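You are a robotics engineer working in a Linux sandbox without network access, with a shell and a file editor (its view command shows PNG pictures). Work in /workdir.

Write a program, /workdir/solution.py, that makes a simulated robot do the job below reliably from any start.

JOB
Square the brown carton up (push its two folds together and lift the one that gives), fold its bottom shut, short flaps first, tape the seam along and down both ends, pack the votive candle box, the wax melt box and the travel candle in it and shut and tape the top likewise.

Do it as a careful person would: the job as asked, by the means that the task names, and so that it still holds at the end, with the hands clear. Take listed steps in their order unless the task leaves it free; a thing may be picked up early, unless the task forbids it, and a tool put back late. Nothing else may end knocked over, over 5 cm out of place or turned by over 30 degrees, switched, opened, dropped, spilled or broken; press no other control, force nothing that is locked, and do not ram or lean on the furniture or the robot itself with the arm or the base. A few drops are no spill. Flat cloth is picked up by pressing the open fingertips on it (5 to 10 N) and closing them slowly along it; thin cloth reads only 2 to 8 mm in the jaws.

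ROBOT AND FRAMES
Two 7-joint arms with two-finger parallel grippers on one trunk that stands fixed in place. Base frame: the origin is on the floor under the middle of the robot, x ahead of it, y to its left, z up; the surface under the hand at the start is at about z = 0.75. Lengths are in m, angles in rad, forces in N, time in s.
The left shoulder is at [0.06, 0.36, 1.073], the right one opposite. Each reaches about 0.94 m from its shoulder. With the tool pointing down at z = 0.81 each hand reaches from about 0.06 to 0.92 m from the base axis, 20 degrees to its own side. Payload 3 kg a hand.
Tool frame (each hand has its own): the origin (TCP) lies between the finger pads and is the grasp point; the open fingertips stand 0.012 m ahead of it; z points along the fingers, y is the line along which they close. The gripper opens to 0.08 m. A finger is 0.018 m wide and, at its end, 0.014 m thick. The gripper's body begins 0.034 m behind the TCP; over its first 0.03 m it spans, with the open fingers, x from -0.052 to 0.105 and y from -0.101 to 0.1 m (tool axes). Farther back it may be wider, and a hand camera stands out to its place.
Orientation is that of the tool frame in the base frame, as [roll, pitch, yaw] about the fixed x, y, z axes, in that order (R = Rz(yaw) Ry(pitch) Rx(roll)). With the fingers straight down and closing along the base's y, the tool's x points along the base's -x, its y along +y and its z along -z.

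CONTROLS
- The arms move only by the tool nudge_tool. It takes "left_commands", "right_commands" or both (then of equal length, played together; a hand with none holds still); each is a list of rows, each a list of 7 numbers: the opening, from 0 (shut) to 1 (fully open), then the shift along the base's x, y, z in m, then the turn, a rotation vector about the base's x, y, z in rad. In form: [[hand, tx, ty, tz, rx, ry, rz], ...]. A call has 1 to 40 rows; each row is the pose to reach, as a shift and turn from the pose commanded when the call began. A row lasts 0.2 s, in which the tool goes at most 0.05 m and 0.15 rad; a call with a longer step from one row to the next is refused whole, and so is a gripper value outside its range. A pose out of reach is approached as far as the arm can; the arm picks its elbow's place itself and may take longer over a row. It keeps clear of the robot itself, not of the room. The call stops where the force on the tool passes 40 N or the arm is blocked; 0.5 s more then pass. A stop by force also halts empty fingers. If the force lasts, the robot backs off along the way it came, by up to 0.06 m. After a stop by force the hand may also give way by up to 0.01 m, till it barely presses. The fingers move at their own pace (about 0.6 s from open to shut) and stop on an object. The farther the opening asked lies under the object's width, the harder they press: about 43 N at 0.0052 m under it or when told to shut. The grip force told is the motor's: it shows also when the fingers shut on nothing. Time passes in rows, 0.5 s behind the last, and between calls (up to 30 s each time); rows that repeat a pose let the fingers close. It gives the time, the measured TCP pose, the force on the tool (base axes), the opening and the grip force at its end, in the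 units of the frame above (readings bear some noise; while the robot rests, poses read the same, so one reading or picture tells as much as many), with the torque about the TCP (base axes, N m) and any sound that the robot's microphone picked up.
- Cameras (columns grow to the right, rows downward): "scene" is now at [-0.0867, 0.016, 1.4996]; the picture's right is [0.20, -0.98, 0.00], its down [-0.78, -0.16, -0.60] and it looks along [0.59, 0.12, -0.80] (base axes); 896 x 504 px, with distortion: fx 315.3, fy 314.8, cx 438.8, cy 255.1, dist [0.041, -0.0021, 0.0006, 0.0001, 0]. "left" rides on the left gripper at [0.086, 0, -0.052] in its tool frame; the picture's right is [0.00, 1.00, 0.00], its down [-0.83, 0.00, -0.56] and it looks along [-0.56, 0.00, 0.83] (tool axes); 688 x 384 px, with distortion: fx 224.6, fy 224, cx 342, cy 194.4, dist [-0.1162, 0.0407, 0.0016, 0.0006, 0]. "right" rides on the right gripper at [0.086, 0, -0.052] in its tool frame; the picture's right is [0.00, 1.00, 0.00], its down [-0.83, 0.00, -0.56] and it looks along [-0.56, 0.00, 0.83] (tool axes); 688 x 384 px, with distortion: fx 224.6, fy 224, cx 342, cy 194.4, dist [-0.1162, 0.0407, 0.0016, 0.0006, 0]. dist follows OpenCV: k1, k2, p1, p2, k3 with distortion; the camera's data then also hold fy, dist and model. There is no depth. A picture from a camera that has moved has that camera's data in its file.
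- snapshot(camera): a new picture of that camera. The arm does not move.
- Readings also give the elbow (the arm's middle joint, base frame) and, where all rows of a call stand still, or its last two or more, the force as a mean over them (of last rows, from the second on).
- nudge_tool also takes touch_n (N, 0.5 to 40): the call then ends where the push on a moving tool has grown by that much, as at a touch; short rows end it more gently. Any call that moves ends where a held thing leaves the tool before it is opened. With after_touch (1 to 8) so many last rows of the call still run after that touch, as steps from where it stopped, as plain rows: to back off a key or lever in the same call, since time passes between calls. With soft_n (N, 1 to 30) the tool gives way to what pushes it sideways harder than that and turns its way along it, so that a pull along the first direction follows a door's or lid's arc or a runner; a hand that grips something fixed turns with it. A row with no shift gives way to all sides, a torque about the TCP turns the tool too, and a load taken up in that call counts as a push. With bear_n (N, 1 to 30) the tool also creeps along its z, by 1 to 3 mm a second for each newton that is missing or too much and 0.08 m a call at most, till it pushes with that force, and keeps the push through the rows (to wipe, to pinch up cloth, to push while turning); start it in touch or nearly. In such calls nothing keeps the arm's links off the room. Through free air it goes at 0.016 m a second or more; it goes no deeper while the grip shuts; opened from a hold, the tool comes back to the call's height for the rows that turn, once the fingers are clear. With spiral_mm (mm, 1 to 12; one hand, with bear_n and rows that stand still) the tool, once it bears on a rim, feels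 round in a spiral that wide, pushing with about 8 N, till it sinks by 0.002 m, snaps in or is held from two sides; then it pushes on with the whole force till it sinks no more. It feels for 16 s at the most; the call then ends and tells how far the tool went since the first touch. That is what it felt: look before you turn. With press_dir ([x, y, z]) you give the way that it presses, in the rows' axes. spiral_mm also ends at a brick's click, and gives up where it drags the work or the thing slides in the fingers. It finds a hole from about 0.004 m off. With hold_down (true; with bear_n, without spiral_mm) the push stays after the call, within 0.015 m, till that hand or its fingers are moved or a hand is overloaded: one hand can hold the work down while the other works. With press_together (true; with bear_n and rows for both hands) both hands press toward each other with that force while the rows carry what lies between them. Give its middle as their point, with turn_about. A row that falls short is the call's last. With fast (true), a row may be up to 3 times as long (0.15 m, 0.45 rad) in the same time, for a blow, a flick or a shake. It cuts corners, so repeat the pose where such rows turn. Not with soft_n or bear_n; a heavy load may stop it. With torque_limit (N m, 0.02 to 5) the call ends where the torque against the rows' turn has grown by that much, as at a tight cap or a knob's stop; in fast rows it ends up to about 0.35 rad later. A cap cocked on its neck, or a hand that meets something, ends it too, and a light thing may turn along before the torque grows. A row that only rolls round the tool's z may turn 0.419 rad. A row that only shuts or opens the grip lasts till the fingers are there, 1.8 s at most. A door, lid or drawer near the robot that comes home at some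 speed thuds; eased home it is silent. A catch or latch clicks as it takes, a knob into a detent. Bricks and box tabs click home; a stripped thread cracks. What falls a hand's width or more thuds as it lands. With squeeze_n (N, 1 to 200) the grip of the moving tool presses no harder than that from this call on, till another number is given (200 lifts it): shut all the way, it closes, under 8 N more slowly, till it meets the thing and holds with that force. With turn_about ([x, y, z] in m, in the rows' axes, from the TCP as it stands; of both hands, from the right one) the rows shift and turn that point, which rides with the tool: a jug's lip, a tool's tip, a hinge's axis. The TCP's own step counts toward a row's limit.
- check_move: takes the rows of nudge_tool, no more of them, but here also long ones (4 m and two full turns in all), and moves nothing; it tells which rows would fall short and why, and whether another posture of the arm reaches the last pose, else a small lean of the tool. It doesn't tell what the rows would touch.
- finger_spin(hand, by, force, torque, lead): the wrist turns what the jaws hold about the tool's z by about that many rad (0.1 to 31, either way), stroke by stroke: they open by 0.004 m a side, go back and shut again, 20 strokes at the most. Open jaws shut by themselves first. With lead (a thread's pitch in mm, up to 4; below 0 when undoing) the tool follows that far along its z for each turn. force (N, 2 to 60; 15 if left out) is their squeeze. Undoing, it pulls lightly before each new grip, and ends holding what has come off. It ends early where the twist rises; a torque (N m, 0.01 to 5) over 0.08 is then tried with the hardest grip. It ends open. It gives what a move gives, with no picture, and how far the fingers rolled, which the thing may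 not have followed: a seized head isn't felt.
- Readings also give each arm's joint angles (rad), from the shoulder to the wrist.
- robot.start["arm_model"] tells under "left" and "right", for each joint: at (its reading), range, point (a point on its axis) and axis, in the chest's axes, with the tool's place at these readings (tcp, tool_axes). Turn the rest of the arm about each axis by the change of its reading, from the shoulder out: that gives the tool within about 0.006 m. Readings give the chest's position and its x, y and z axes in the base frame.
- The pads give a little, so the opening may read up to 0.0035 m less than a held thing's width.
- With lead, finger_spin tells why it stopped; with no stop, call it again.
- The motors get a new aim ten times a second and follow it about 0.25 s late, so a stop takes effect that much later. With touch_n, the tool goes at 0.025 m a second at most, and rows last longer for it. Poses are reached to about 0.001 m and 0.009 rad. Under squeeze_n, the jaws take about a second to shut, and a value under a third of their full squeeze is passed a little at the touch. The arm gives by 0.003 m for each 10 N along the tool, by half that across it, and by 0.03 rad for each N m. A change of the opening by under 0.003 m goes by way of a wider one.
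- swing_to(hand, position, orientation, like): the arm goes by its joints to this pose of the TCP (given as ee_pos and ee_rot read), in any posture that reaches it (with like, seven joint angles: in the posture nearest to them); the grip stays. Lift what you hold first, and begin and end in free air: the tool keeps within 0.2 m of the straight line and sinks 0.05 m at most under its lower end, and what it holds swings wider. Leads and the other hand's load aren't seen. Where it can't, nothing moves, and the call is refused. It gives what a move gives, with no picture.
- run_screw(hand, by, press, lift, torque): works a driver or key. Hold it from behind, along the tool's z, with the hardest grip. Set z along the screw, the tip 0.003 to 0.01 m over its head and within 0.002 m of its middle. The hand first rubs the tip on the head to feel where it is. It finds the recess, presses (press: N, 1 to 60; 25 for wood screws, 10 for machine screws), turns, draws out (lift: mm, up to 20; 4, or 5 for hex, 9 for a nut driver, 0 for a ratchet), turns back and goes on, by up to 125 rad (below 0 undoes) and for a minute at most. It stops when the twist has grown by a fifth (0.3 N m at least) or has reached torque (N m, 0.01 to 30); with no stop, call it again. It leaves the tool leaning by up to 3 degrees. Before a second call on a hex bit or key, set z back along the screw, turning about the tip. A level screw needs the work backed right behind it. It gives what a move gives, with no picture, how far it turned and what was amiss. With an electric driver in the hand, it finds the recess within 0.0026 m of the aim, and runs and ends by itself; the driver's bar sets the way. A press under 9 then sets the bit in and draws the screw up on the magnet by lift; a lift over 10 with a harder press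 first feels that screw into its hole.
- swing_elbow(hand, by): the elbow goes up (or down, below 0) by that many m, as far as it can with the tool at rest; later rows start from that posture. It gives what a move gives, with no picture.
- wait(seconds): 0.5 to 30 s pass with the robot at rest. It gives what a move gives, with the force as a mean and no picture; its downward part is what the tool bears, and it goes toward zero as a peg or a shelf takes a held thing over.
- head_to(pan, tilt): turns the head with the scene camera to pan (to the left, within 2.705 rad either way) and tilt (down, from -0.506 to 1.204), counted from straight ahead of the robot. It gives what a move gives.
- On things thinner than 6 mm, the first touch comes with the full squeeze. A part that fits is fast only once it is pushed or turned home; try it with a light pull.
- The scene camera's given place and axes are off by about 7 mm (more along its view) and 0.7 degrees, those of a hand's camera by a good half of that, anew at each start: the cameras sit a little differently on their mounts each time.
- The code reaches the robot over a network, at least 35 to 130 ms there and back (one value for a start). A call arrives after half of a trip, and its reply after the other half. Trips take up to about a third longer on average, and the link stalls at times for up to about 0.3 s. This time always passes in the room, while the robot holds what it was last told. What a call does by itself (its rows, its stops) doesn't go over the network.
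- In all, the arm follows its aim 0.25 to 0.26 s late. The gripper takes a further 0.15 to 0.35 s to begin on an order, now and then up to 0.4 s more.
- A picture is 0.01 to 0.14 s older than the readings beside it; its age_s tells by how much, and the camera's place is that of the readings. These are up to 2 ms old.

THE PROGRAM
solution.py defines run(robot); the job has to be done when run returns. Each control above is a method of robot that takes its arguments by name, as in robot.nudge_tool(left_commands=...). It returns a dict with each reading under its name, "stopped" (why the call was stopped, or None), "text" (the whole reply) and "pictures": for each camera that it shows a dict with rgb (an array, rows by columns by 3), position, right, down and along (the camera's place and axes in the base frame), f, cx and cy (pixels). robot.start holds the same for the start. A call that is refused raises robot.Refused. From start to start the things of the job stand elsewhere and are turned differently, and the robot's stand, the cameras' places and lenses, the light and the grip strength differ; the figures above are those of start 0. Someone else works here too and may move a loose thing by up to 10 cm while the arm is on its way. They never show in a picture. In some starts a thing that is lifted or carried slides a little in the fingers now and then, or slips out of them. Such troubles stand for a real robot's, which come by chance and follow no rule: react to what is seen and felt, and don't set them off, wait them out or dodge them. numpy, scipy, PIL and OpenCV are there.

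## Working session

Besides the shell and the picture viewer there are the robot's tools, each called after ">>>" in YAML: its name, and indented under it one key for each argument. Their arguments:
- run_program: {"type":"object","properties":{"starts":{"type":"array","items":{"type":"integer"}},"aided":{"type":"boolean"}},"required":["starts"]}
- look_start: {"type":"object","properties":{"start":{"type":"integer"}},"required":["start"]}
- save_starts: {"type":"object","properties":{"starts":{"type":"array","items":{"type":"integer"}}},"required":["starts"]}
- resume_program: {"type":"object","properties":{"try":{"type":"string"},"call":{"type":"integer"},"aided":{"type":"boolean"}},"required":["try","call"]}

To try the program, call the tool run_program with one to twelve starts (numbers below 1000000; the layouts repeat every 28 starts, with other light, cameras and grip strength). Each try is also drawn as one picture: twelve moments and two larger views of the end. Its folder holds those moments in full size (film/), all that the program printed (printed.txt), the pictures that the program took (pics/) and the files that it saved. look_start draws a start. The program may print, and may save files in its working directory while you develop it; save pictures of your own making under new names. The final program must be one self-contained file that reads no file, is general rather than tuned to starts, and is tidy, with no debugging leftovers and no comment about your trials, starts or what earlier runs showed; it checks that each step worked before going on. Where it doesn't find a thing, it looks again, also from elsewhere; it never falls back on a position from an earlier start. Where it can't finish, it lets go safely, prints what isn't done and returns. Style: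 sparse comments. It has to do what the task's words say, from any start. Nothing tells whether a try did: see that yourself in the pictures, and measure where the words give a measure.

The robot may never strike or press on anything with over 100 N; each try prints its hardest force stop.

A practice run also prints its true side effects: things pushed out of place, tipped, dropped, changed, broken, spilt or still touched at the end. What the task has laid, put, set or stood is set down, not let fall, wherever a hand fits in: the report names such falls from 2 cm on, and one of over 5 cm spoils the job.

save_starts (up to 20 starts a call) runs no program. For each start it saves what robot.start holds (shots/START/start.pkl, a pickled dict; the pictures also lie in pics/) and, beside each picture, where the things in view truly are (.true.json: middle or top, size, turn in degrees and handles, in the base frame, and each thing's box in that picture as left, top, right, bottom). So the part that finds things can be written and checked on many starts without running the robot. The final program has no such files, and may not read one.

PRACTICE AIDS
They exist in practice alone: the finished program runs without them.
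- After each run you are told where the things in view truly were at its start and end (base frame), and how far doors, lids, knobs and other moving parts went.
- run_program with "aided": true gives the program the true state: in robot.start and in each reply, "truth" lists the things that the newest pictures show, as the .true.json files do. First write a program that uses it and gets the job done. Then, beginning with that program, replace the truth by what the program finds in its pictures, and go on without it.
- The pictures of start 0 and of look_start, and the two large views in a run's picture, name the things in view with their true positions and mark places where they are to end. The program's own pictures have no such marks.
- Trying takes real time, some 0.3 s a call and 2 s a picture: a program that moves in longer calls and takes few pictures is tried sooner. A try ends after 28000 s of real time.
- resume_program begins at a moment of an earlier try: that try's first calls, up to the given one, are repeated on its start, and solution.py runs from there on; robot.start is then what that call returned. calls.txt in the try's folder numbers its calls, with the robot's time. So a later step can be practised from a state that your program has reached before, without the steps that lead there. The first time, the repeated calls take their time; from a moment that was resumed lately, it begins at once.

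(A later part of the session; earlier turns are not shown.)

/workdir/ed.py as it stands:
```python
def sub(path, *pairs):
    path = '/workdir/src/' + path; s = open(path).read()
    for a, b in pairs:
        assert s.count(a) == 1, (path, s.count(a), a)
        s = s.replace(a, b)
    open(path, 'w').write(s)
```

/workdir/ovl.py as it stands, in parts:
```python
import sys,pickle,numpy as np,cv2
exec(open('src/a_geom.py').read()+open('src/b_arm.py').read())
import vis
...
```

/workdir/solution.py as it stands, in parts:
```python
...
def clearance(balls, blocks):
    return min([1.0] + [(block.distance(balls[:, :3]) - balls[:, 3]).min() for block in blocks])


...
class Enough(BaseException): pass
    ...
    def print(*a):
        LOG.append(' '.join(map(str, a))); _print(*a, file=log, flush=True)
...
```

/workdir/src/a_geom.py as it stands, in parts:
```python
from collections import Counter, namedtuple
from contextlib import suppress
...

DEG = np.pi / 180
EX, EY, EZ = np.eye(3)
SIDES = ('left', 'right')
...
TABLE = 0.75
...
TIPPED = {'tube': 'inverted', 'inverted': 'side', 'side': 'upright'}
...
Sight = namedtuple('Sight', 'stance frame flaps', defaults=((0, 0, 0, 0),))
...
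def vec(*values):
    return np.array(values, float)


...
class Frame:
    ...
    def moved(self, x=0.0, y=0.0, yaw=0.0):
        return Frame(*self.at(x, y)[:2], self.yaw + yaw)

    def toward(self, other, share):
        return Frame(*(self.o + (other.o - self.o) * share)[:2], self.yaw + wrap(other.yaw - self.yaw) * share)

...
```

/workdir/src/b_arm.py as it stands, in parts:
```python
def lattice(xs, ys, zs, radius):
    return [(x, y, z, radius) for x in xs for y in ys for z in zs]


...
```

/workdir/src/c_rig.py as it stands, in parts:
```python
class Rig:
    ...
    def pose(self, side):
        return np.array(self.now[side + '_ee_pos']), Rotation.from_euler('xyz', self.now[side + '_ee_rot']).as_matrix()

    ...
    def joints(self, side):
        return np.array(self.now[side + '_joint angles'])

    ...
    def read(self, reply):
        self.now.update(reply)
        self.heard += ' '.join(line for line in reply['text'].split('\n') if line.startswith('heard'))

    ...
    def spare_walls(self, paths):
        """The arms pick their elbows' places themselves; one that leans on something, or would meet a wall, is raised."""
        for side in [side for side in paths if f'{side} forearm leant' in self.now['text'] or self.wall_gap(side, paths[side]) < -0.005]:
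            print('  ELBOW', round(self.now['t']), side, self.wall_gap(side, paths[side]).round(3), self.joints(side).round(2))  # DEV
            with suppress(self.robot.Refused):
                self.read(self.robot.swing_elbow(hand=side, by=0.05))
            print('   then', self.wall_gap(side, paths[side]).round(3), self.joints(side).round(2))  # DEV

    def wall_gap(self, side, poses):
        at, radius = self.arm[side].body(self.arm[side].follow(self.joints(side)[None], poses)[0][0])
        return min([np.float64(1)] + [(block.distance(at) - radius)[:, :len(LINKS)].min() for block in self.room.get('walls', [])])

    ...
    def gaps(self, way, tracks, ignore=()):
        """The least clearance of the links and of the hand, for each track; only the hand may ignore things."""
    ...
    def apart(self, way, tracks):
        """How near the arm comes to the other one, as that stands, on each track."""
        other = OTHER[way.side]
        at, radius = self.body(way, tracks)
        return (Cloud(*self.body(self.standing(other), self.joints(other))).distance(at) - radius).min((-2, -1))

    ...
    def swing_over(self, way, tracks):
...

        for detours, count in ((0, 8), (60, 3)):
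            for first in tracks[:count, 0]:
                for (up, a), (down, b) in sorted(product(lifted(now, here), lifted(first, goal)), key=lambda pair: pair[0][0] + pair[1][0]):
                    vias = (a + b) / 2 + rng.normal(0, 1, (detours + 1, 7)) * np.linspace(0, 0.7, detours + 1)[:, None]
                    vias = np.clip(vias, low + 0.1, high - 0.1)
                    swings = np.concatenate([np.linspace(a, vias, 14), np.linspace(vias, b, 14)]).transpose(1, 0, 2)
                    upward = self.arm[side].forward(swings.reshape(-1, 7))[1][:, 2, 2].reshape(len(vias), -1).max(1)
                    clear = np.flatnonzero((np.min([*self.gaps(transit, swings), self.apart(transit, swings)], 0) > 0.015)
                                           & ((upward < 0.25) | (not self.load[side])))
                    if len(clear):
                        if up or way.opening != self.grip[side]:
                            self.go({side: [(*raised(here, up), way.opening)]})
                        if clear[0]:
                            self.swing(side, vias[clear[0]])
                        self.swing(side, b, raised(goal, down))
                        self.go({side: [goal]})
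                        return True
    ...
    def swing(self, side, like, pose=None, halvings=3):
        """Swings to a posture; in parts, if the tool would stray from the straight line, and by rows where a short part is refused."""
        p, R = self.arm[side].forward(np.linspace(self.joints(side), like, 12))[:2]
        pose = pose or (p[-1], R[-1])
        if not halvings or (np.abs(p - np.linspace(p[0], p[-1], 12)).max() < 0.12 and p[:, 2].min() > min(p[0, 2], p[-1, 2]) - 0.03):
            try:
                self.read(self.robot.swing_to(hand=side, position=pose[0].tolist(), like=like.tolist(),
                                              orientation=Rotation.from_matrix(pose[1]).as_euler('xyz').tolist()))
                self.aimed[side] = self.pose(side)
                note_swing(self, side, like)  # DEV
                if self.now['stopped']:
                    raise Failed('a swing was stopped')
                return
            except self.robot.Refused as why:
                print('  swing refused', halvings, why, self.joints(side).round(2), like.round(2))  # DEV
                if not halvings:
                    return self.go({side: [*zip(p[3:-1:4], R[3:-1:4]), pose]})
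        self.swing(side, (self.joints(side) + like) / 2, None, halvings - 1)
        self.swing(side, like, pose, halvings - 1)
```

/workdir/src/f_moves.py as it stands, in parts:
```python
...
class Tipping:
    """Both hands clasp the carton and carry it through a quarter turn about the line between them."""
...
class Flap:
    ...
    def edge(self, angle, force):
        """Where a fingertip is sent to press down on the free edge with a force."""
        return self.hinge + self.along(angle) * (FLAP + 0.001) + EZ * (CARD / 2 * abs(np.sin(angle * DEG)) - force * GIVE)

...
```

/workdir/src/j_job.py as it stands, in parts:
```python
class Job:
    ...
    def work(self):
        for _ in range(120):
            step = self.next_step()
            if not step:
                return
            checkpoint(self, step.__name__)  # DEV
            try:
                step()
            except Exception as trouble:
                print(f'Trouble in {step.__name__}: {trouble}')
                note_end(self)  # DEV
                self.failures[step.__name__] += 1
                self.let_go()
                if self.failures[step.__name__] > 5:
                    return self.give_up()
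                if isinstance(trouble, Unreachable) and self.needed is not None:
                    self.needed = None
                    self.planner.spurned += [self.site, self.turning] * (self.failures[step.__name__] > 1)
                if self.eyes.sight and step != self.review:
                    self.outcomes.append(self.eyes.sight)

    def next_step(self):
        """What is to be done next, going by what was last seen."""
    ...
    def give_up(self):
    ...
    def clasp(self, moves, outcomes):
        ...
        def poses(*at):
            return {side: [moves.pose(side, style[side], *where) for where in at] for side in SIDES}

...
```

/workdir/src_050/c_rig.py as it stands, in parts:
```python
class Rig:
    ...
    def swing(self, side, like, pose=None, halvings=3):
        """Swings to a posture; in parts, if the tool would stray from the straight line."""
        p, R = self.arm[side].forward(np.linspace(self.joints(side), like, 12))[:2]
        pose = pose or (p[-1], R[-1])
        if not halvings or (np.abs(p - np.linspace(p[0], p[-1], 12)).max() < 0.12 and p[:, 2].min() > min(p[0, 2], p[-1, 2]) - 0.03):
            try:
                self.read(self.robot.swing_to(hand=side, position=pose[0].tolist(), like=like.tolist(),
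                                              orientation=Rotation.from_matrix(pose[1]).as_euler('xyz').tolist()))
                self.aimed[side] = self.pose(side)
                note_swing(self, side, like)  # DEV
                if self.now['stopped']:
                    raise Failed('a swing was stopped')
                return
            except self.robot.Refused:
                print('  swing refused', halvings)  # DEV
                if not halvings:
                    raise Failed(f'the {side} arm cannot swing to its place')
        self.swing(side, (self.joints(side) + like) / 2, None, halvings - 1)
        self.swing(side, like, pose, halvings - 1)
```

```bash
cd /workdir && cat ed.py && python - <<'E'
from ed import sub
sub('c_rig.py',
("""                    clear = np.flatnonzero((np.min([*self.gaps(transit, swings), self.apart(transit, swings)], 0) > 0.015)
""", """                    links, hand = self.gaps(transit, swings)
                    clear = np.flatnonzero((np.min([links + slack[0] + 0.005, hand, self.apart(transit, swings)], 0) > 0.015)
"""),
("min([np.float64(1)] + [(block", "min([1.0] + [(block"),
("self.wall_gap(side, paths[side]).round(3), self.joints(side).round(2))  # DEV\n            with", "round(self.wall_gap(side, paths[side]), 3), self.joints(side).round(2))  # DEV\n            with"),
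("print('   then', self.wall_gap(side, paths[side]).round(3),", "print('   then', round(self.wall_gap(side, paths[side]), 3),"))
E
cat > final.sh <<'E'
#!/bin/bash
# builds the tidy solution.py
cd /workdir; cat src/[a-y]_*.py | grep -v '# DEV$' > solution.py; python3 -m py_compile solution.py; wc -l solution.py
E
chmod +x final.sh; ./final.sh; python -m pyflakes solution.py 2>&1 | head; awk 'length>140' solution.py | wc -l; awk '{ if (length>m) m=length } END {print m}' solution.py; grep -n "print\|DEV" solution.py
python - <<'E'
import ast, re, collections
src=open('/workdir/solution.py').read(); t=ast.parse(src)
words=collections.Counter(re.findall(r'[A-Za-z_]\w*',src))
for n in ast.walk(t):
    if isinstance(n,(ast.FunctionDef,ast.ClassDef)) and words[n.name]<2: print('unused def',n.name)
    if isinstance(n,ast.FunctionDef):
        loads={x.id for x in ast.walk(n) if isinstance(x,ast.Name) and isinstance(x.ctx,ast.Load)}
        stores={x.id for x in ast.walk(n) if isinstance(x,ast.Name) and isinstance(x.ctx,ast.Store)}
        args={a.arg for a in n.args.args}
        u=(stores|args)-loads-{'_','self'}
        if u: print('unused in',n.name,u)
    if isinstance(n,ast.Attribute) and isinstance(n.ctx,ast.Store):
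        if not any(isinstance(x,ast.Attribute) and x.attr==n.attr and isinstance(x.ctx,ast.Load) for x in ast.walk(t)): print('attr',n.attr)
for n in t.body:
    if isinstance(n,ast.Assign):
        for x in ast.walk(n):
            if isinstance(x,ast.Name) and isinstance(x.ctx,ast.Store) and words[x.id]<2: print('const',x.id)
    if isinstance(n,(ast.Import,ast.ImportFrom)):
        for a in n.names:
            if words[a.asname or a.name]<2: print('import',a.name)
import builtins
defined={x.id for x in ast.walk(t) if isinstance(x,ast.Name) and isinstance(x.ctx,ast.Store)}|{n.name for n in ast.walk(t) if isinstance(n,(ast.FunctionDef,ast.ClassDef,ast.ExceptHandler))}|{a.arg for a in ast.walk(t) if isinstance(a,ast.arg)}|{a.asname or a.name for a in ast.walk(t) if isinstance(a,ast.alias)}|set(dir(builtins))
print('undefined',{x.id for x in ast.walk(t) if isinstance(x,ast.Name)}-defined)
E
grep -n "as why" solution.py
```

```text
def sub(path, *pairs):
    path = '/workdir/src/' + path; s = open(path).read()
    for a, b in pairs:
        assert s.count(a) == 1, (path, s.count(a), a)
        s = s.replace(a, b)
    open(path, 'w').write(s)
2250 solution.py
python3.13: No module named pyflakes
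22
161
1775:                print(f'Trouble in {step.__name__}: {trouble}')
1874:                print('The tape does not run along the seam and down both ends.')
2250:        print('Not done:', ', '.join(job.undone()))
undefined set()
557:            except self.robot.Refused as why:
```

```bash
cd /workdir && awk 'length>140 && !/# DEV$/ {print FILENAME":"FNR": "$0}' src/[a-y]_*.py
```

```text
src/b_arm.py:29:     return np.array(lattice([-0.002, 0.002], both(half + 0.007), [0.005, -0.004], 0.007) + lattice([0], both(half + 0.012), [-0.021], 0.012))
src/c_rig.py:204:                            for y, z in ((0.38, 1.12), (0.5, 1.15), (0.28, 1.2), (0.42, 1.3), (0.62, 1.2)) for x in (0.42, 0.3, 0.55, 0.15)], ())[1]
src/d_view.py:160:             pairs = [(view, k, *view.edges(m.placed(states[k]), m.inside, m.outside, reach)) for view in views for k, m in enumerate(models)]
src/e_things.py:97:     face = np.array([(0.364 * z, y, z) for y in ys for z in (0.006, 0.012)] + [(0.364 * z, y, z) for y in both(0.203) for z in (0.03, 0.06, 0.09)])
src/e_things.py:112:     ring = np.array([(x, y, 0) for x in both(0.13) for y in np.linspace(-0.16, 0.16, 8)] + [(x, y, 0) for y in both(0.182) for x in np.linspace(-0.11, 0.11, 6)])
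src/e_things.py:120:         points = np.array([[frame.at(x, y + dy, 0.011) for x in (-0.1, -0.085, -0.07, 0.07, 0.085, 0.1)] for dy in np.linspace(-0.012, 0.012, 17)])
src/e_things.py:131:     return max(min(orange(view, side * vec(0.003, 0.006, 0.009)) - orange(view, side * vec(0.042, 0.05, 0.058)) for side in (1, -1)) for view in views)
src/f_moves.py:180:         edge = Flap(self.f, self.rim, self.f.y, (style[2], 0)).edge(angle, force) + self.f.y * np.interp(angle, [0, 30, 60, 85], [0.004, 0.0055, 0.0055, 0.001])
src/f_moves.py:215:     PACKED = {'votive candle box': (0.04, 0.009), 'wax melt box': (0.04, 0.049), 'travel candle': (-0.042, 0.009)}  # along, and what is under it
src/f_moves.py:248:         paths = {style: self.visit(start, style, 0.1) + self.visit(start, style, height)[2::-1] + onward(style) for style in {s[2] for s in styles}}
src/g_site.py:131:         costs = np.array([0.7 * (f is not site) + 3 * np.linalg.norm(f.o - vec(0.5, site.o[1], TABLE)) + abs(f.yaw - site.yaw) * 0.3 for f in frames])
src/g_site.py:141:         bends = [Frame(*p[:2], start.toward(end, share).yaw) for p in grid(middle, both(0.12), both(0.12), 0.02) for share in (0.5, 0.15, 0.85)]
src/g_site.py:180:         clasps = [way._replace(poses=way.poses[:6]) for side in SIDES for way in Tipping('tube', squaring.tube(), squaring.tube()).ways(side)[:1]]
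src/g_site.py:192:         places = places[(np.hypot(places[:, 0] - 0.06, np.abs(places[:, 1]) - 0.36) < 0.76) & (np.linalg.norm(places - start.o, axis=1) < 0.6)]
src/g_site.py:196:         frames = [f for f, gap in zip(frames, gaps_at(own, frames, others)) if gap > 0.004 and clearance(needed, blocks_of(name, f)) > 0.012]
src/g_site.py:203:         return self.cheapest(frames, costs, lambda f: [goods.packing_ways(f, site), goods.moving_ways(start, f, height, carton)], (name, 'carton'))[0]
src/h_eyes.py:213:         guesses = [held_gun_model(tool, depth, pivot * DEG) for depth, pivot in ((0, 0), (0, 7), (0, -5), (0.008, 0), (0.016, 0), (0.016, -10))]
src/j_job.py:205:             return pose[0] + 0.14 * f.R @ vec(0, np.cos(first * DEG) - np.cos(angle * DEG), np.sin(angle * DEG) - np.sin(first * DEG)) + by, pose[1]
src/j_job.py:211:         easing = [round_from(rig.pose('right'), 135, a, np.interp(a, [100, 135], [0.007, 0]) * EZ - np.interp(a, [100, 120], [0.005, 0]) * f.y)
src/j_job.py:218:         self.clasp(Tipping(stance, f, end), [Sight(TIPPED[stance], end.moved(yaw=np.pi / 2 * (stance == 'tube'))), sight._replace(frame=end)])
src/j_job.py:421:         rig.go({side: [folding.wing(side, a, -1) for a in arc(-95, -40, 12)] + [raised(folding.wing(side, -30, -1), 0.08)] for side in SIDES}, step=0.015)
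src/j_job.py:483:         self.move_goods(goods, height, lambda f: goods.moving_ways(f, end, height, self.eyes.sight), lambda way: self.set_down(goods, way, end, height))
```

```bash
cd /workdir && cp solution.py /tmp/before.py && python - <<'E'
from ed import sub
sub('a_geom.py', ("from collections import Counter", '"""Squares a carton up, tapes its bottom, packs three things in it and tapes its top."""\nfrom collections import Counter'),
 ("lattice([-0.002" , "lattice([-0.002") if False else ("DEG = np.pi / 180", "DEG = np.pi / 180"))
sub('b_arm.py', ("[0.005, -0.004], 0.007) + lattice([0]", "[0.005, -0.004], 0.007)\n                    + lattice([0]"))
sub('c_rig.py', ("(0.62, 1.2)) for x in", "(0.62, 1.2))\n                           for x in"),
 ("except self.robot.Refused as why:", "except self.robot.Refused:"), ("halvings, why, self", "halvings, __import__('sys').exc_info()[1], self"))
sub('d_view.py', ("m.outside, reach)) for view in views", "m.outside, reach))\n                     for view in views"))
sub('e_things.py', ("for z in (0.006, 0.012)] + [", "for z in (0.006, 0.012)]\n                    + ["),
 ("np.linspace(-0.16, 0.16, 8)] + [", "np.linspace(-0.16, 0.16, 8)]\n                    + ["),
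 ("0.085, 0.1)] for dy", "0.085, 0.1)]\n                           for dy"),
 ("for side in (1, -1)) for view in views)", "for side in (1, -1))\n               for view in views)"))
sub('f_moves.py', (".edge(angle, force) + self.f.y * np.interp(", ".edge(angle, force)\n        edge += self.f.y * np.interp("),
 ("    PACKED = {'votive candle box': (0.04, 0.009), 'wax melt box': (0.04, 0.049), 'travel candle': (-0.042, 0.009)}  # along, and what is under it\n",
  "    # The place along the carton, and the height of what is under it there.\n    PACKED = {'votive candle box': (0.04, 0.009), 'wax melt box': (0.04, 0.049), 'travel candle': (-0.042, 0.009)}\n"),
 ("+ onward(style) for style", "+ onward(style)\n                 for style"))
sub('g_site.py', ("site.o[1], TABLE)) + abs(f.yaw", "site.o[1], TABLE))\n                          + abs(f.yaw"),
 ("start.toward(end, share).yaw) for p in", "start.toward(end, share).yaw)\n                 for p in"),
 ("way.poses[:6]) for side", "way.poses[:6])\n                  for side"),
 ("- 0.36) < 0.76) & (", "- 0.36) < 0.76)\n                        & ("),
 ("frames, others)) if gap > 0.004", "frames, others))\n                  if gap > 0.004"),
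 ("height, carton)], (name, 'carton'))[0]", "height, carton)],\n                             (name, 'carton'))[0]"))
sub('h_eyes.py', ("pivot * DEG) for depth", "pivot * DEG)\n                   for depth"))
sub('j_job.py', ("            return pose[0] + 0.14 * f.R @ vec(0, np.cos(first * DEG) - np.cos(angle * DEG), np.sin(angle * DEG) - np.sin(first * DEG)) + by, pose[1]\n",
 "            chord = vec(0, np.cos(first * DEG) - np.cos(angle * DEG), np.sin(angle * DEG) - np.sin(first * DEG))\n            return pose[0] + 0.14 * f.R @ chord + by, pose[1]\n"),
 ("135, a, np.interp(a, [100, 135]", "135, a,\n                             np.interp(a, [100, 135]"),
 ("        self.clasp(Tipping(stance, f, end), [Sight(TIPPED[stance], end.moved(yaw=np.pi / 2 * (stance == 'tube'))), sight._replace(frame=end)])\n",
  "        tipped = Sight(TIPPED[stance], end.moved(yaw=np.pi / 2 * (stance == 'tube')))\n        self.clasp(Tipping(stance, f, end), [tipped, sight._replace(frame=end)])\n"),
 ("-30, -1), 0.08)] for side in SIDES}", "-30, -1), 0.08)]\n                for side in SIDES}"),
 ("self.eyes.sight), lambda way: self.set_down", "self.eyes.sight),\n                        lambda way: self.set_down"),
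 ("                if self.failures[step.__name__] > 5:\n                    return self.give_up()\n", "                if self.failures[step.__name__] > 5:\n                    break\n"),
 ("                    self.outcomes.append(self.eyes.sight)\n", "                    self.outcomes.append(self.eyes.sight)\n        self.give_up()\n"))
E
./final.sh; awk 'length>140' solution.py | wc -l; python - <<'E'
import ast,difflib
a,b=(ast.unparse(ast.parse(open(p).read())).split('\n') for p in ('/tmp/before.py','/workdir/solution.py'))
print('\n'.join(l[:170] for l in difflib.unified_diff(a,b,n=0,lineterm='')))
E
```

```text
2274 solution.py
0
--- 
+++ 
@@ -0,0 +1 @@
+"""Squares a carton up, tapes its bottom, packs three things in it and tapes its top."""
@@ -496 +497 @@
-            except self.robot.Refused as why:
+            except self.robot.Refused:
@@ -989 +990,2 @@
-        edge = Flap(self.f, self.rim, self.f.y, (style[2], 0)).edge(angle, force) + self.f.y * np.interp(angle, [0, 30, 60, 85], [0.004, 0.0055, 0.0055, 0.001])
+        edge = Flap(self.f, self.rim, self.f.y, (style[2], 0)).edge(angle, force)
+        edge += self.f.y * np.interp(angle, [0, 30, 60, 85], [0.004, 0.0055, 0.0055, 0.001])
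@@ -1623 +1625 @@
-                    return self.give_up()
+                    break
@@ -1628,0 +1631 @@
+        self.give_up()
@@ -1794 +1797,2 @@
-            return (pose[0] + 0.14 * f.R @ vec(0, np.cos(first * DEG) - np.cos(angle * DEG), np.sin(angle * DEG) - np.sin(first * DEG)) + by, pose[1])
+            chord = vec(0, np.cos(first * DEG) - np.cos(angle * DEG), np.sin(angle * DEG) - np.sin(first * DEG))
+            return (pose[0] + 0.14 * f.R @ chord + by, pose[1])
@@ -1803 +1807,2 @@
-        self.clasp(Tipping(stance, f, end), [Sight(TIPPED[stance], end.moved(yaw=np.pi / 2 * (stance == 'tube'))), sight._replace(frame=end)])
+        tipped = Sight(TIPPED[stance], end.moved(yaw=np.pi / 2 * (stance == 'tube')))
+        self.clasp(Tipping(stance, f, end), [tipped, sight._replace(frame=end)])
```

>>> run_program:
  starts: [100,101,102,103,104,105,106,107]

```text
start 100: the program ran to its end; ended at 846 s after 571 calls; force stops 0; side effects: none; picture: runs/076_start100/film.png
truly, at the start (base frame, m): brown carton middle [0.532, 0.153, 0.752], turned -105.0 degrees; votive candle box middle [0.551, 0.367, 0.77], turned 45.0 degrees; brown carton inside top [0.491, 0.164, 0.823], turned -105.0 degrees; wax melt box middle [0.437, 0.369, 0.764], turned 66.0 degrees; travel candle middle [0.693, 0.33, 0.77], turned -25.0 degrees; brown carton back top flap middle [0.575, -0.004, 0.761], turned to 0.0 degrees (shut 90.0, open 0.0); brown carton back wall middle [0.495, 0.018, 0.761], turned to 178.0 degrees (shut 90.0, open 0.0); brown carton back bottom flap middle [0.414, 0.041, 0.761], turned to 0.0 degrees (shut 90.0, open 0.0); brown carton front top flap middle [0.613, 0.131, 0.752], turned to 0.0 degrees (shut 90.0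, open 0.0); brown carton left top flap middle [0.617, 0.161, 0.758], turned to 0.0 degrees (shut 90.0, open 0.0); brown carton left wall middle [0.54, 0.182, 0.758], turned to 2.0 degrees (shut 90.0, open 0.0); brown carton front bottom flap middle [0.451, 0.176, 0.752], turned to 0.0 degrees (shut 90.0, open 0.0); brown carton left bottom flap middle [0.463, 0.204, 0.758], turned to 0.0 degrees (shut 90.0, open 0.0); red tape gun middle [0.597, -0.261, 0.779], turned -16.0 degrees; carton leaflet middle [0.875, 0.114, 0.883], turned -93.0 degrees
truly, at the end (base frame, m): brown carton middle [0.514, 0.014, 0.8], turned -179.0 degrees; brown carton right top flap middle [0.443, 0.086, 0.844], turned to 89.9 degrees (shut 90.0, open 0.0); brown carton right wall middle [0.407, 0.084, 0.8], turned to 87.3 degrees (shut 90.0, open 0.0); brown carton back top flap middle [0.505, 0.122, 0.848], turned to 90.2 degrees (shut 90.0, open 0.0); brown carton front top flap middle [0.513, 0.05, 0.848], turned to 90.2 degrees (shut 90.0, open 0.0); brown carton back wall middle [0.504, 0.158, 0.8], turned to 92.7 degrees (shut 90.0, open 0.0); brown carton left top flap middle [0.575, 0.086, 0.844], turned to 89.9 degrees (shut 90.0, open 0.0); red tape gun middle [0.6, -0.26, 0.779], turned -15.0 degrees
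truly, parts that move: brown carton back top flap turns from 90 (shut) to 0 (open) degrees: 0 at the start, -93.6 to 90.3 on the way, 90.2 at the end; brown carton back wall turns from 90 (shut) to 0 (open) degrees: 178 at the start, 45 to 178 on the way, 92.7 at the end; brown carton back bottom flap turns from 90 (shut) to 0 (open) degrees: 0 at the start, -1.5 to 90.3 on the way, 90 at the end; brown carton front top flap turns from 90 (shut) to 0 (open) degrees: 0 at the start, -93.5 to 90.4 on the way, 90.2 at the end; brown carton left top flap turns from 90 (shut) to 0 (open) degrees: 0 at the start, 0 to 102.5 on the way, 89.9 at the end; brown carton left wall turns from 90 (shut) to 0 (open) degrees: 2 at the start, 2 to 135 on the way, 87.3 at the end; brown carton front bottom flap turns from 90 (shut) to 0 (open) degrees: 0 at the start, -1.7 to 90.4 on the way, 90 at the end; brown carton left bottom flap turns from 90 (shut) to 0 (open) degrees: 0 at the start, 0 to 107.8 on the way, 89.7 at the end

start 101: the program ran to its end; ended at 936 s after 658 calls; force stops 0; side effects: none; picture: runs/076_start101/film.png
truly, at the start (base frame, m): brown carton middle [0.441, 0.101, 0.752], turned -5.0 degrees; votive candle box middle [0.416, 0.333, 0.77], turned 115.0 degrees; brown carton inside top [0.437, 0.059, 0.823], turned -5.0 degrees; wax melt box middle [0.589, 0.297, 0.764], turned 7.0 degrees; travel candle middle [0.513, 0.407, 0.77], turned 18.0 degrees; brown carton front bottom flap middle [0.434, 0.018, 0.752], turned to 0.0 degrees (shut 90.0, open 0.0); brown carton left bottom flap middle [0.404, 0.024, 0.758], turned to 0.0 degrees (shut 90.0, open 0.0); brown carton back bottom flap middle [0.573, 0.006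, 0.761], turned to 0.0 degrees (shut 90.0, open 0.0); brown carton left wall middle [0.411, 0.104, 0.758], turned to 2.0 degrees (shut 90.0, open 0.0); brown carton back wall middle [0.58, 0.09, 0.761], turned to 178.0 degrees (shut 90.0, open 0.0); red tape gun middle [0.537, -0.149, 0.779], turned 6.0 degrees; brown carton left top flap middle [0.417, 0.183, 0.758], turned to 0.0 degrees (shut 90.0, open 0.0); brown carton front top flap middle [0.448, 0.185, 0.752], turned to 0.0 degrees (shut 90.0, open 0.0); brown carton back top flap middle [0.587, 0.173, 0.761], turned to 0.0 degrees (shut 90.0, open 0.0); carton leaflet middle [0.81, 0.176, 0.883], turned -100.0 degrees
truly, at the end (base frame, m): brown carton middle [0.473, 0.14, 0.8], turned 4.0 degrees; brown carton left top flap middle [0.415, 0.066, 0.844], turned to 89.8 degrees (shut 90.0, open 0.0); brown carton left wall middle [0.38, 0.062, 0.8], turned to 87.4 degrees (shut 90.0, open 0.0); brown carton front top flap middle [0.476, 0.105, 0.848], turned to 90.1 degrees (shut 90.0, open 0.0); brown carton back top flap middle [0.487, 0.033, 0.848], turned to 90.0 degrees (shut 90.0, open 0.0); brown carton back wall middle [0.489, -0.002, 0.8], turned to 92.6 degrees (shut 90.0, open 0.0); brown carton right top flap middle [0.547, 0.072, 0.844], turned to 89.8 degrees (shut 90.0, open 0.0); red tape gun middle [0.553, -0.148, 0.779], turned 6.0 degrees; carton leaflet middle [0.81, 0.176, 0.883], turned -100.0 degrees
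truly, parts that move: brown carton front bottom flap turns from 90 (shut) to 0 (open) degrees: 0 at the start, -1 to 90.3 on the way, 90 at the end; brown carton left bottom flap turns from 90 (shut) to 0 (open) degrees: 0 at the start, 0 to 105.2 on the way, 89.7 at the end; brown carton back bottom flap turns from 90 (shut) to 0 (open) degrees: 0 at the start, -1.7 to 90.4 on the way, 90 at the end; brown carton left wall turns from 90 (shut) to 0 (open) degrees: 2 at the start, 2 to 135 on the way, 87.4 at the end; brown carton back wall turns from 90 (shut) to 0 (open) degrees: 178 at the start, 45 to 178 on the way, 92.6 at the end; brown carton left top flap turns from 90 (shut) to 0 (open) degrees: 0 at the start, 0 to 102 on the way, 89.8 at the end; brown carton front top flap turns from 90 (shut) to 0 (open) degrees: 0 at the start, -93.8 to 90.3 on the way, 90.1 at the end; brown carton back top flap turns from 90 (shut) to 0 (open) degrees: 0 at the start, -93.3 to 90.4 on the way, 90 at the end

start 102: the program ran to its end; ended at 1108 s after 740 calls; force stops 10, the hardest at 50 N; side effects: none; picture: runs/076_start102/film.png
truly, at the start (base frame, m): brown carton middle [0.41, 0.237, 0.752], turned 17.0 degrees; votive candle box middle [0.484, 0.568, 0.77], turned -44.0 degrees; brown carton inside top [0.422, 0.197, 0.823], turned 17.0 degrees; wax melt box middle [0.32, 0.447, 0.764], turned 105.0 degrees; travel candle middle [0.459, 0.471, 0.77], turned 14.0 degrees; brown carton back bottom flap middle [0.568, 0.198, 0.761], turned to 0.0 degrees (shut 90.0, open 0.0); carton leaflet middle [0.781, 0.164, 0.883], turned -97.0 degrees; red tape gun middle [0.472, -0.039, 0.779], turned 13.0 degrees; brown carton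 front bottom flap middle [0.435, 0.157, 0.752], turned to 0.0 degrees (shut 90.0, open 0.0); brown carton back wall middle [0.543, 0.278, 0.761], turned to 178.0 degrees (shut 90.0, open 0.0); brown carton left bottom flap middle [0.405, 0.152, 0.758], turned to 0.0 degrees (shut 90.0, open 0.0); brown carton back top flap middle [0.519, 0.359, 0.761], turned to 0.0 degrees (shut 90.0, open 0.0); brown carton left wall middle [0.381, 0.228, 0.758], turned to 2.0 degrees (shut 90.0, open 0.0); brown carton front top flap middle [0.385, 0.317, 0.752], turned to 0.0 degrees (shut 90.0, open 0.0); brown carton left top flap middle [0.357, 0.304, 0.758], turned to 0.0 degrees (shut 90.0, open 0.0)
truly, at the end (base frame, m): brown carton middle [0.471, 0.292, 0.8], turned 4.0 degrees; brown carton left top flap middle [0.412, 0.217, 0.844], turned to 89.7 degrees (shut 90.0, open 0.0); brown carton left wall middle [0.377, 0.214, 0.8], turned to 87.3 degrees (shut 90.0, open 0.0); brown carton front top flap middle [0.473, 0.256, 0.848], turned to 90.0 degrees (shut 90.0, open 0.0); brown carton back top flap middle [0.484, 0.184, 0.848], turned to 89.8 degrees (shut 90.0, open 0.0); brown carton back wall middle [0.486, 0.149, 0.8], turned to 92.7 degrees (shut 90.0, open 0.0); brown carton right top flap middle [0.545, 0.223, 0.844], turned to 89.7 degrees (shut 90.0, open 0.0); brown carton right wall middle [0.58, 0.226, 0.8], turned to 87.3 degrees (shut 90.0, open 0.0); red tape gun middle [0.471, -0.035, 0.779], turned 11.0 degrees; carton leaflet middle [0.781, 0.164, 0.883], turned -97.0 degrees
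truly, parts that move: brown carton back bottom flap turns from 90 (shut) to 0 (open) degrees: 0 at the start, -1.8 to 90.4 on the way, 90 at the end; brown carton front bottom flap turns from 90 (shut) to 0 (open) degrees: 0 at the start, -1.2 to 90.3 on the way, 90 at the end; brown carton back wall turns from 90 (shut) to 0 (open) degrees: 178 at the start, 45 to 178 on the way, 92.7 at the end; brown carton left bottom flap turns from 90 (shut) to 0 (open) degrees: 0 at the start, 0 to 104.7 on the way, 89.7 at the end; brown carton back top flap turns from 90 (shut) to 0 (open) degrees: 0 at the start, -93.2 to 90.3 on the way, 89.8 at the end; brown carton left wall turns from 90 (shut) to 0 (open) degrees: 2 at the start, 2 to 135 on the way, 87.3 at the end; brown carton front top flap turns from 90 (shut) to 0 (open) degrees: 0 at the start, -93.1 to 90.3 on the way, 90 at the end; brown carton left top flap turns from 90 (shut) to 0 (open) degrees: 0 at the start, 0 to 102 on the way, 89.7 at the end
Trouble in square: stopped in row 18 (right hand): the force on the tool changed by as much as was asked; the commanded pose now lies on the row's line, as far along as the tool got
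Trouble in pack: stopped in row 2 (left hand): the force on the tool passed its limit at 40 N (the readings are from after the stop); the commanded pose is now the measured one
Trouble in review: stopped in row 2 (left hand): the force on the tool passed its limit at 40 N (the readings are from after the stop); the commanded pose is now the measured one
Trouble in review: stopped in row 2 (left hand): the force on the tool passed its limit at 40 N (the readings are from after the stop); the commanded pose is now the measured one

start 103: the program ran to its end; ended at 944 s after 662 calls; force stops 1, the hardest at 46 N; side effects: none; picture: runs/076_start103/film.png
truly, at the start (base frame, m): brown carton middle [0.64, 0.21, 0.752], turned -90.0 degrees; votive candle box middle [0.665, 0.489, 0.77], turned 115.0 degrees; brown carton inside top [0.598, 0.21, 0.823], turned -90.0 degrees; wax melt box middle [0.58, 0.506, 0.764], turned -86.0 degrees; travel candle middle [0.699, 0.356, 0.77], turned -35.0 degrees; brown carton left bottom flap middle [0.56, 0.24, 0.758], turned to 0.0 degrees (shut 90.0, open 0.0); brown carton back bottom flap middle [0.556, 0.07, 0.761], turned to 0.0 degrees (shut 90.0, open 0.0); brown carton front bottom flap middle [0.556, 0.21, 0.752], turned to 0.0 degrees (shut 90.0, open 0.0); brown carton right bottom flap middle [0.56, 0.04, 0.754], turned to -0.0 degrees (shut 90.0, open 0.0); brown carton left wall middle [0.64, 0.24, 0.758], turned to 2.0 degrees (shut 90.0, open 0.0); brown carton back wall middle [0.64, 0.07, 0.761], turned to 178.0 degrees (shut 90.0, open 0.0); brown carton left top flap middle [0.72, 0.24, 0.758], turned to 0.0 degrees (shut 90.0, open 0.0); brown carton front top flap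 middle [0.724, 0.21, 0.752], turned to 0.0 degrees (shut 90.0, open 0.0); red tape gun middle [0.659, -0.163, 0.779], turned 5.0 degrees; brown carton back top flap middle [0.724, 0.07, 0.761], turned to 0.0 degrees (shut 90.0, open 0.0)
truly, at the end (base frame, m): brown carton middle [0.581, -0.017, 0.8], turned -176.0 degrees; brown carton right top flap middle [0.507, 0.051, 0.844], turned to 89.9 degrees (shut 90.0, open 0.0); brown carton right wall middle [0.472, 0.047, 0.8], turned to 87.3 degrees (shut 90.0, open 0.0); brown carton back top flap middle [0.568, 0.09, 0.848], turned to 90.2 degrees (shut 90.0, open 0.0); brown carton front top flap middle [0.579, 0.018, 0.848], turned to 90.2 degrees (shut 90.0, open 0.0); brown carton back wall middle [0.565, 0.126, 0.8], turned to 92.7 degrees (shut 90.0, open 0.0); brown carton left top flap middle [0.639, 0.057, 0.844], turned to 89.9 degrees (shut 90.0, open 0.0); red tape gun middle [0.661, -0.165, 0.779], turned 3.0 degrees
truly, parts that move: brown carton left bottom flap turns from 90 (shut) to 0 (open) degrees: 0 at the start, 0 to 106.2 on the way, 89.7 at the end; brown carton back bottom flap turns from 90 (shut) to 0 (open) degrees: 0 at the start, -1.5 to 90.3 on the way, 90 at the end; brown carton front bottom flap turns from 90 (shut) to 0 (open) degrees: 0 at the start, -1.7 to 90.4 on the way, 90 at the end; brown carton right bottom flap turns from 90 (shut) to 0 (open) degrees: -0 at the start, -0 to 105 on the way, 89.7 at the end; brown carton left wall turns from 90 (shut) to 0 (open) degrees: 2 at the start, 2 to 135 on the way, 87.3 at the end; brown carton back wall turns from 90 (shut) to 0 (open) degrees: 178 at the start, 45 to 178 on the way, 92.7 at the end; brown carton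 left top flap turns from 90 (shut) to 0 (open) degrees: 0 at the start, 0 to 103.2 on the way, 89.9 at the end; brown carton front top flap turns from 90 (shut) to 0 (open) degrees: 0 at the start, -92.5 to 90.4 on the way, 90.2 at the end
Trouble in carry: the carton has been moved
Trouble in pack: stopped in row 8 (left hand): the held thing left the tool; the commanded pose is now the measured one
Trouble in pack: the left hand cannot reach its place
Trouble in pack: stopped in row 10 (left hand): the force on the tool passed its limit at 46 N (the readings are from after the stop); the commanded pose is now the measured one

start 104: the program ran to its end; ended at 858 s after 585 calls; force stops 0; side effects: none; picture: runs/076_start104/film.png
truly, at the start (base frame, m): brown carton middle [0.507, 0.271, 0.752], turned -55.0 degrees; votive candle box middle [0.509, 0.48, 0.77], turned -103.0 degrees; brown carton inside top [0.473, 0.247, 0.823], turned -55.0 degrees; wax melt box middle [0.416, 0.473, 0.764], turned -57.0 degrees; travel candle middle [0.651, 0.516, 0.77], turned -100.0 degrees; brown carton left wall middle [0.49, 0.296, 0.758], turned to 2.0 degrees (shut 90.0, open 0.0); brown carton back bottom flap middle [0.518, 0.108, 0.761], turned to 0.0 degrees (shut 90.0, open 0.0); brown carton left bottom flap middle [0.425, 0.25, 0.758], turned to 0.0 degrees (shut 90.0, open 0.0); brown carton left top flap middle [0.556, 0.341, 0.758], turned to 0.0 degrees (shut 90.0, open 0.0); brown carton front bottom flap middle [0.438, 0.223, 0.752], turned to 0.0 degrees (shut 90.0, open 0.0); red tape gun middle [0.562, -0.101, 0.779], turned 0.0 degrees; brown carton front top flap middle [0.576, 0.319, 0.752], turned to 0.0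 degrees (shut 90.0, open 0.0); brown carton back wall middle [0.587, 0.156, 0.761], turned to 178.0 degrees (shut 90.0, open 0.0); brown carton back top flap middle [0.656, 0.204, 0.761], turned to 0.0 degrees (shut 90.0, open 0.0)
truly, at the end (base frame, m): brown carton middle [0.476, 0.158, 0.8], turned 0.0 degrees; brown carton left top flap middle [0.413, 0.088, 0.844], turned to 89.9 degrees (shut 90.0, open 0.0); brown carton left wall middle [0.378, 0.086, 0.8], turned to 87.4 degrees (shut 90.0, open 0.0); brown carton front top flap middle [0.476, 0.122, 0.848], turned to 90.2 degrees (shut 90.0, open 0.0); brown carton back top flap middle [0.483, 0.05, 0.848], turned to 90.0 degrees (shut 90.0, open 0.0); brown carton back wall middle [0.483, 0.015, 0.8], turned to 92.6 degrees (shut 90.0, open 0.0); brown carton right top flap middle [0.546, 0.085, 0.844], turned to 89.9 degrees (shut 90.0, open 0.0); red tape gun middle [0.563, -0.121, 0.779], turned -1.0 degrees
truly, parts that move: brown carton left wall turns from 90 (shut) to 0 (open) degrees: 2 at the start, 2 to 135.1 on the way, 87.4 at the end; brown carton back bottom flap turns from 90 (shut) to 0 (open) degrees: 0 at the start, -1.7 to 90.4 on the way, 90 at the end; brown carton left bottom flap turns from 90 (shut) to 0 (open) degrees: 0 at the start, 0 to 104.4 on the way, 89.7 at the end; brown carton left top flap turns from 90 (shut) to 0 (open) degrees: 0 at the start, 0 to 100.5 on the way, 89.9 at the end; brown carton front bottom flap turns from 90 (shut) to 0 (open) degrees: 0 at the start, -1.4 to 90.3 on the way, 90 at the end; brown carton front top flap turns from 90 (shut) to 0 (open) degrees: 0 at the start, -93.5 to 90.3 on the way, 90.2 at the end; brown carton back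 wall turns from 90 (shut) to 0 (open) degrees: 178 at the start, 45 to 178 on the way, 92.6 at the end; brown carton back top flap turns from 90 (shut) to 0 (open) degrees: 0 at the start, -94 to 90.4 on the way, 90 at the end

start 105: the program ran to its end; ended at 1013 s after 668 calls; force stops 0; side effects: none; picture: runs/076_start105/film.png
truly, at the start (base frame, m): votive candle box middle [0.473, 0.492, 0.77], turned -70.0 degrees; brown carton inside top [0.606, 0.319, 0.823], turned -108.0 degrees; wax melt box middle [0.423, 0.335, 0.764], turned 16.0 degrees; travel candle middle [0.719, 0.48, 0.77], turned 161.0 degrees; brown carton right bottom flap middle [0.518, 0.169, 0.754], turned to -0.0 degrees (shut 90.0, open 0.0); brown carton back bottom flap middle [0.523, 0.199, 0.761], turned to 0.0 degrees (shut 90.0, open 0.0); brown carton back wall middle [0.603, 0.173, 0.761], turned to 178.0 degrees (shut 90.0, open 0.0); brown carton left bottom flap middle [0.58, 0.36, 0.758], turned to 0.0 degrees (shut 90.0, open 0.0); brown carton front bottom flap middle [0.567, 0.332, 0.752], turned to 0.0 degrees (shut 90.0, open 0.0); red tape gun middle [0.587, -0.141, 0.779], turned 13.0 degrees; brown carton back top flap middle [0.683, 0.147, 0.761], turned to 0.0 degrees (shut 90.0, open 0.0); brown carton left wall middle [0.656, 0.335, 0.758], turned to 2.0 degrees (shut 90.0, open 0.0); brown carton front top flap middle [0.726, 0.28, 0.752], turned to 0.0 degrees (shut 90.0, open 0.0); brown carton left top flap middle [0.732, 0.31, 0.758], turned to 0.0 degrees (shut 90.0, open 0.0); carton leaflet middle [0.879, 0.095, 0.883], turned -87.0 degrees
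truly, at the end (base frame, m): brown carton middle [0.487, 0.001, 0.8], turned -176.0 degrees; brown carton right top flap middle [0.413, 0.069, 0.844], turned to 89.8 degrees (shut 90.0, open 0.0); brown carton right wall middle [0.377, 0.066, 0.8], turned to 87.3 degrees (shut 90.0, open 0.0); brown carton back top flap middle [0.474, 0.108, 0.848], turned to 90.2 degrees (shut 90.0, open 0.0); brown carton front top flap middle [0.485, 0.036, 0.848], turned to 90.2 degrees (shut 90.0, open 0.0); brown carton back wall middle [0.471, 0.143, 0.8], turned to 92.7 degrees (shut 90.0, open 0.0); brown carton left top flap middle [0.545, 0.075, 0.844], turned to 89.8 degrees (shut 90.0, open 0.0); red tape gun middle [0.597, -0.146, 0.779], turned 13.0 degrees
truly, parts that move: brown carton right bottom flap turns from 90 (shut) to 0 (open) degrees: -0 at the start, -0 to 106.2 on the way, 89.7 at the end; brown carton back bottom flap turns from 90 (shut) to 0 (open) degrees: 0 at the start, -0.6 to 90.3 on the way, 90 at the end; brown carton back wall turns from 90 (shut) to 0 (open) degrees: 178 at the start, 45 to 178 on the way, 92.7 at the end; brown carton left bottom flap turns from 90 (shut) to 0 (open) degrees: 0 at the start, 0 to 103.7 on the way, 89.7 at the end; brown carton front bottom flap turns from 90 (shut) to 0 (open) degrees: 0 at the start, -1.7 to 90.4 on the way, 90 at the end; brown carton back top flap turns from 90 (shut) to 0 (open) degrees: 0 at the start, -92.1 to 90.4 on the way, 90.2 at the end; brown carton left wall turns from 90 (shut) to 0 (open) degrees: 2 at the start, 2 to 135 on the way, 87.3 at the end; brown carton front top flap turns from 90 (shut) to 0 (open) degrees: 0 at the start, -94.3 to 90.4 on the way, 90.2 at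 the end
Trouble in carry: the carton has been moved
Trouble in crease_shorts: the carton has been moved
Trouble in pack: stopped in row 7 (left hand): the held thing left the tool; the commanded pose is now the measured one

start 106: the program ran to its end; ended at 1018 s after 655 calls; force stops 0; side effects: none; picture: runs/076_start106/film.png
truly, at the start (base frame, m): votive candle box middle [0.784, -0.136, 0.77], turned 22.0 degrees; brown carton inside top [0.665, -0.315, 0.823], turned -120.0 degrees; wax melt box middle [0.709, -0.086, 0.764], turned -138.0 degrees; travel candle middle [0.863, -0.048, 0.77], turned 47.0 degrees; brown carton back bottom flap middle [0.558, -0.415, 0.761], turned to 0.0 degrees (shut 90.0, open 0.0); brown carton right bottom flap middle [0.547, -0.443, 0.754], turned to -0.0 degrees (shut 90.0, open 0.0); brown carton front bottom flap middle [0.629, -0.294, 0.752], turned to 0.0 degrees (shut 90.0, open 0.0); red tape gun middle [0.434, -0.565, 0.779], turned -28.0 degrees; brown carton left bottom flap middle [0.647, -0.27, 0.758], turned to 0.0 degrees (shut 90.0, open 0.0); brown carton back wall middle [0.631, -0.457, 0.761], turned to 178.0 degrees (shut 90.0, open 0.0); brown carton left wall middle [0.716, -0.31, 0.758], turned to 2.0 degrees (shut 90.0, open 0.0); brown carton back top flap middle [0.703, -0.499, 0.761], turned to 0.0 degrees (shut 90.0, open 0.0); brown carton left top flap middle [0.785, -0.35, 0.758], turned to 0.0 degrees (shut 90.0, open 0.0)
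truly, at the end (base frame, m): brown carton middle [0.606, -0.376, 0.8], turned -168.0 degrees; brown carton right top flap middle [0.523, -0.318, 0.844], turned to 89.8 degrees (shut 90.0, open 0.0); brown carton right wall middle [0.489, -0.327, 0.8], turned to 87.2 degrees (shut 90.0, open 0.0); brown carton back top flap middle [0.578, -0.272, 0.848], turned to 90.1 degrees (shut 90.0, open 0.0); brown carton front top flap middle [0.599, -0.341, 0.848], turned to 90.1 degrees (shut 90.0, open 0.0); brown carton back wall middle [0.571, -0.237, 0.8], turned to 92.8 degrees (shut 90.0, open 0.0); brown carton left top flap middle [0.654, -0.295, 0.844], turned to 89.8 degrees (shut 90.0, open 0.0); brown carton left wall middle [0.688, -0.286, 0.8], turned to 87.2 degrees (shut 90.0, open 0.0); red tape gun middle [0.435, -0.566, 0.779], turned -28.0 degrees
truly, parts that move: brown carton back bottom flap turns from 90 (shut) to 0 (open) degrees: 0 at the start, -1.5 to 90.3 on the way, 90 at the end; brown carton right bottom flap turns from 90 (shut) to 0 (open) degrees: -0 at the start, -0 to 106.7 on the way, 89.7 at the end; brown carton front bottom flap turns from 90 (shut) to 0 (open) degrees: 0 at the start, -1.7 to 90.4 on the way, 90 at the end; brown carton left bottom flap turns from 90 (shut) to 0 (open) degrees: 0 at the start, 0 to 104.3 on the way, 89.7 at the end; brown carton back wall turns from 90 (shut) to 0 (open) degrees: 178 at the start, 45 to 178 on the way, 92.8 at the end; brown carton left wall turns from 90 (shut) to 0 (open) degrees: 2 at the start, 2 to 135.1 on the way, 87.2 at the end; brown carton back top flap turns from 90 (shut) to 0 (open) degrees: 0 at the start, -93.5 to 90.3 on the way, 90.1 at the end; brown carton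 left top flap turns from 90 (shut) to 0 (open) degrees: 0 at the start, 0 to 103.7 on the way, 89.8 at the end

start 107: the program ran to its end; ended at 893 s after 603 calls; force stops 0; side effects: none; picture: runs/076_start107/film.png
truly, at the start (base frame, m): votive candle box middle [0.57, 0.587, 0.77], turned 13.0 degrees; brown carton inside top [0.411, 0.277, 0.823], turned -99.0 degrees; wax melt box middle [0.377, 0.474, 0.764], turned 36.0 degrees; travel candle middle [0.677, 0.472, 0.77], turned 56.0 degrees; red tape gun middle [0.533, -0.109, 0.779], turned 18.0 degrees; brown carton back top flap middle [0.514, 0.119, 0.761], turned to 0.0 degrees (shut 90.0, open 0.0); brown carton back wall middle [0.431, 0.132, 0.761], turned to 178.0 degrees (shut 90.0, open 0.0); brown carton back bottom flap middle [0.349, 0.145, 0.761], turned to 0.0 degrees (shut 90.0, open 0.0); brown carton left bottom flap middle [0.378, 0.312, 0.758], turned to 0.0 degrees (shut 90.0, open 0.0); brown carton front top flap middle [0.536, 0.257, 0.752], turned to 0.0 degrees (shut 90.0, open 0.0); brown carton front bottom flap middle [0.37, 0.283, 0.752], turned to 0.0 degrees (shut 90.0, open 0.0); brown carton left wall middle [0.457, 0.3, 0.758], turned to 2.0 degrees (shut 90.0, open 0.0); brown carton left top flap middle [0.536, 0.288, 0.758], turned to 0.0 degrees (shut 90.0, open 0.0); advent candle middle [0.555, -0.315, 0.808], turned 90.0 degrees; advent candle middle [0.5, -0.315, 0.808], turned 90.0 degrees; advent candle middle [0.445, -0.315, 0.808], turned 90.0 degrees
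truly, at the end (base frame, m): brown carton middle [0.519, 0.026, 0.8], turned -177.0 degrees; brown carton right top flap middle [0.445, 0.095, 0.844], turned to 89.9 degrees (shut 90.0, open 0.0); brown carton right wall middle [0.41, 0.092, 0.8], turned to 87.3 degrees (shut 90.0, open 0.0); brown carton back top flap middle [0.506, 0.134, 0.848], turned to 90.2 degrees (shut 90.0, open 0.0); brown carton front top flap middle [0.517, 0.062, 0.848], turned to 90.2 degrees (shut 90.0, open 0.0); brown carton back wall middle [0.504, 0.169, 0.8], turned to 92.7 degrees (shut 90.0, open 0.0); brown carton left top flap middle [0.578, 0.1, 0.844], turned to 89.9 degrees (shut 90.0, open 0.0); red tape gun middle [0.533, -0.114, 0.779], turned 17.0 degrees; advent candle middle [0.445, -0.315, 0.808], turned 90.0 degrees; advent candle middle [0.5, -0.315, 0.808], turned 90.0 degrees
truly, parts that move: brown carton back top flap turns from 90 (shut) to 0 (open) degrees: 0 at the start, -93 to 90.3 on the way, 90.2 at the end; brown carton back wall turns from 90 (shut) to 0 (open) degrees: 178 at the start, 45 to 178 on the way, 92.7 at the end; brown carton back bottom flap turns from 90 (shut) to 0 (open) degrees: 0 at the start, -1.5 to 90.3 on the way, 90 at the end; brown carton left bottom flap turns from 90 (shut) to 0 (open) degrees: 0 at the start, 0 to 104.3 on the way, 89.7 at the end; brown carton front top flap turns from 90 (shut) to 0 (open) degrees: 0 at the start, -94.6 to 90.4 on the way, 90.2 at the end; brown carton front bottom flap turns from 90 (shut) to 0 (open) degrees: 0 at the start, -1.7 to 90.4 on the way, 90 at the end; brown carton left wall turns from 90 (shut) to 0 (open) degrees: 2 at the start, 2 to 135 on the way, 87.3 at the end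; brown carton left top flap turns from 90 (shut) to 0 (open) degrees: 0 at the start, 0 to 103.8 on the way, 89.9 at the end
Trouble in carry: the carton has been moved
```

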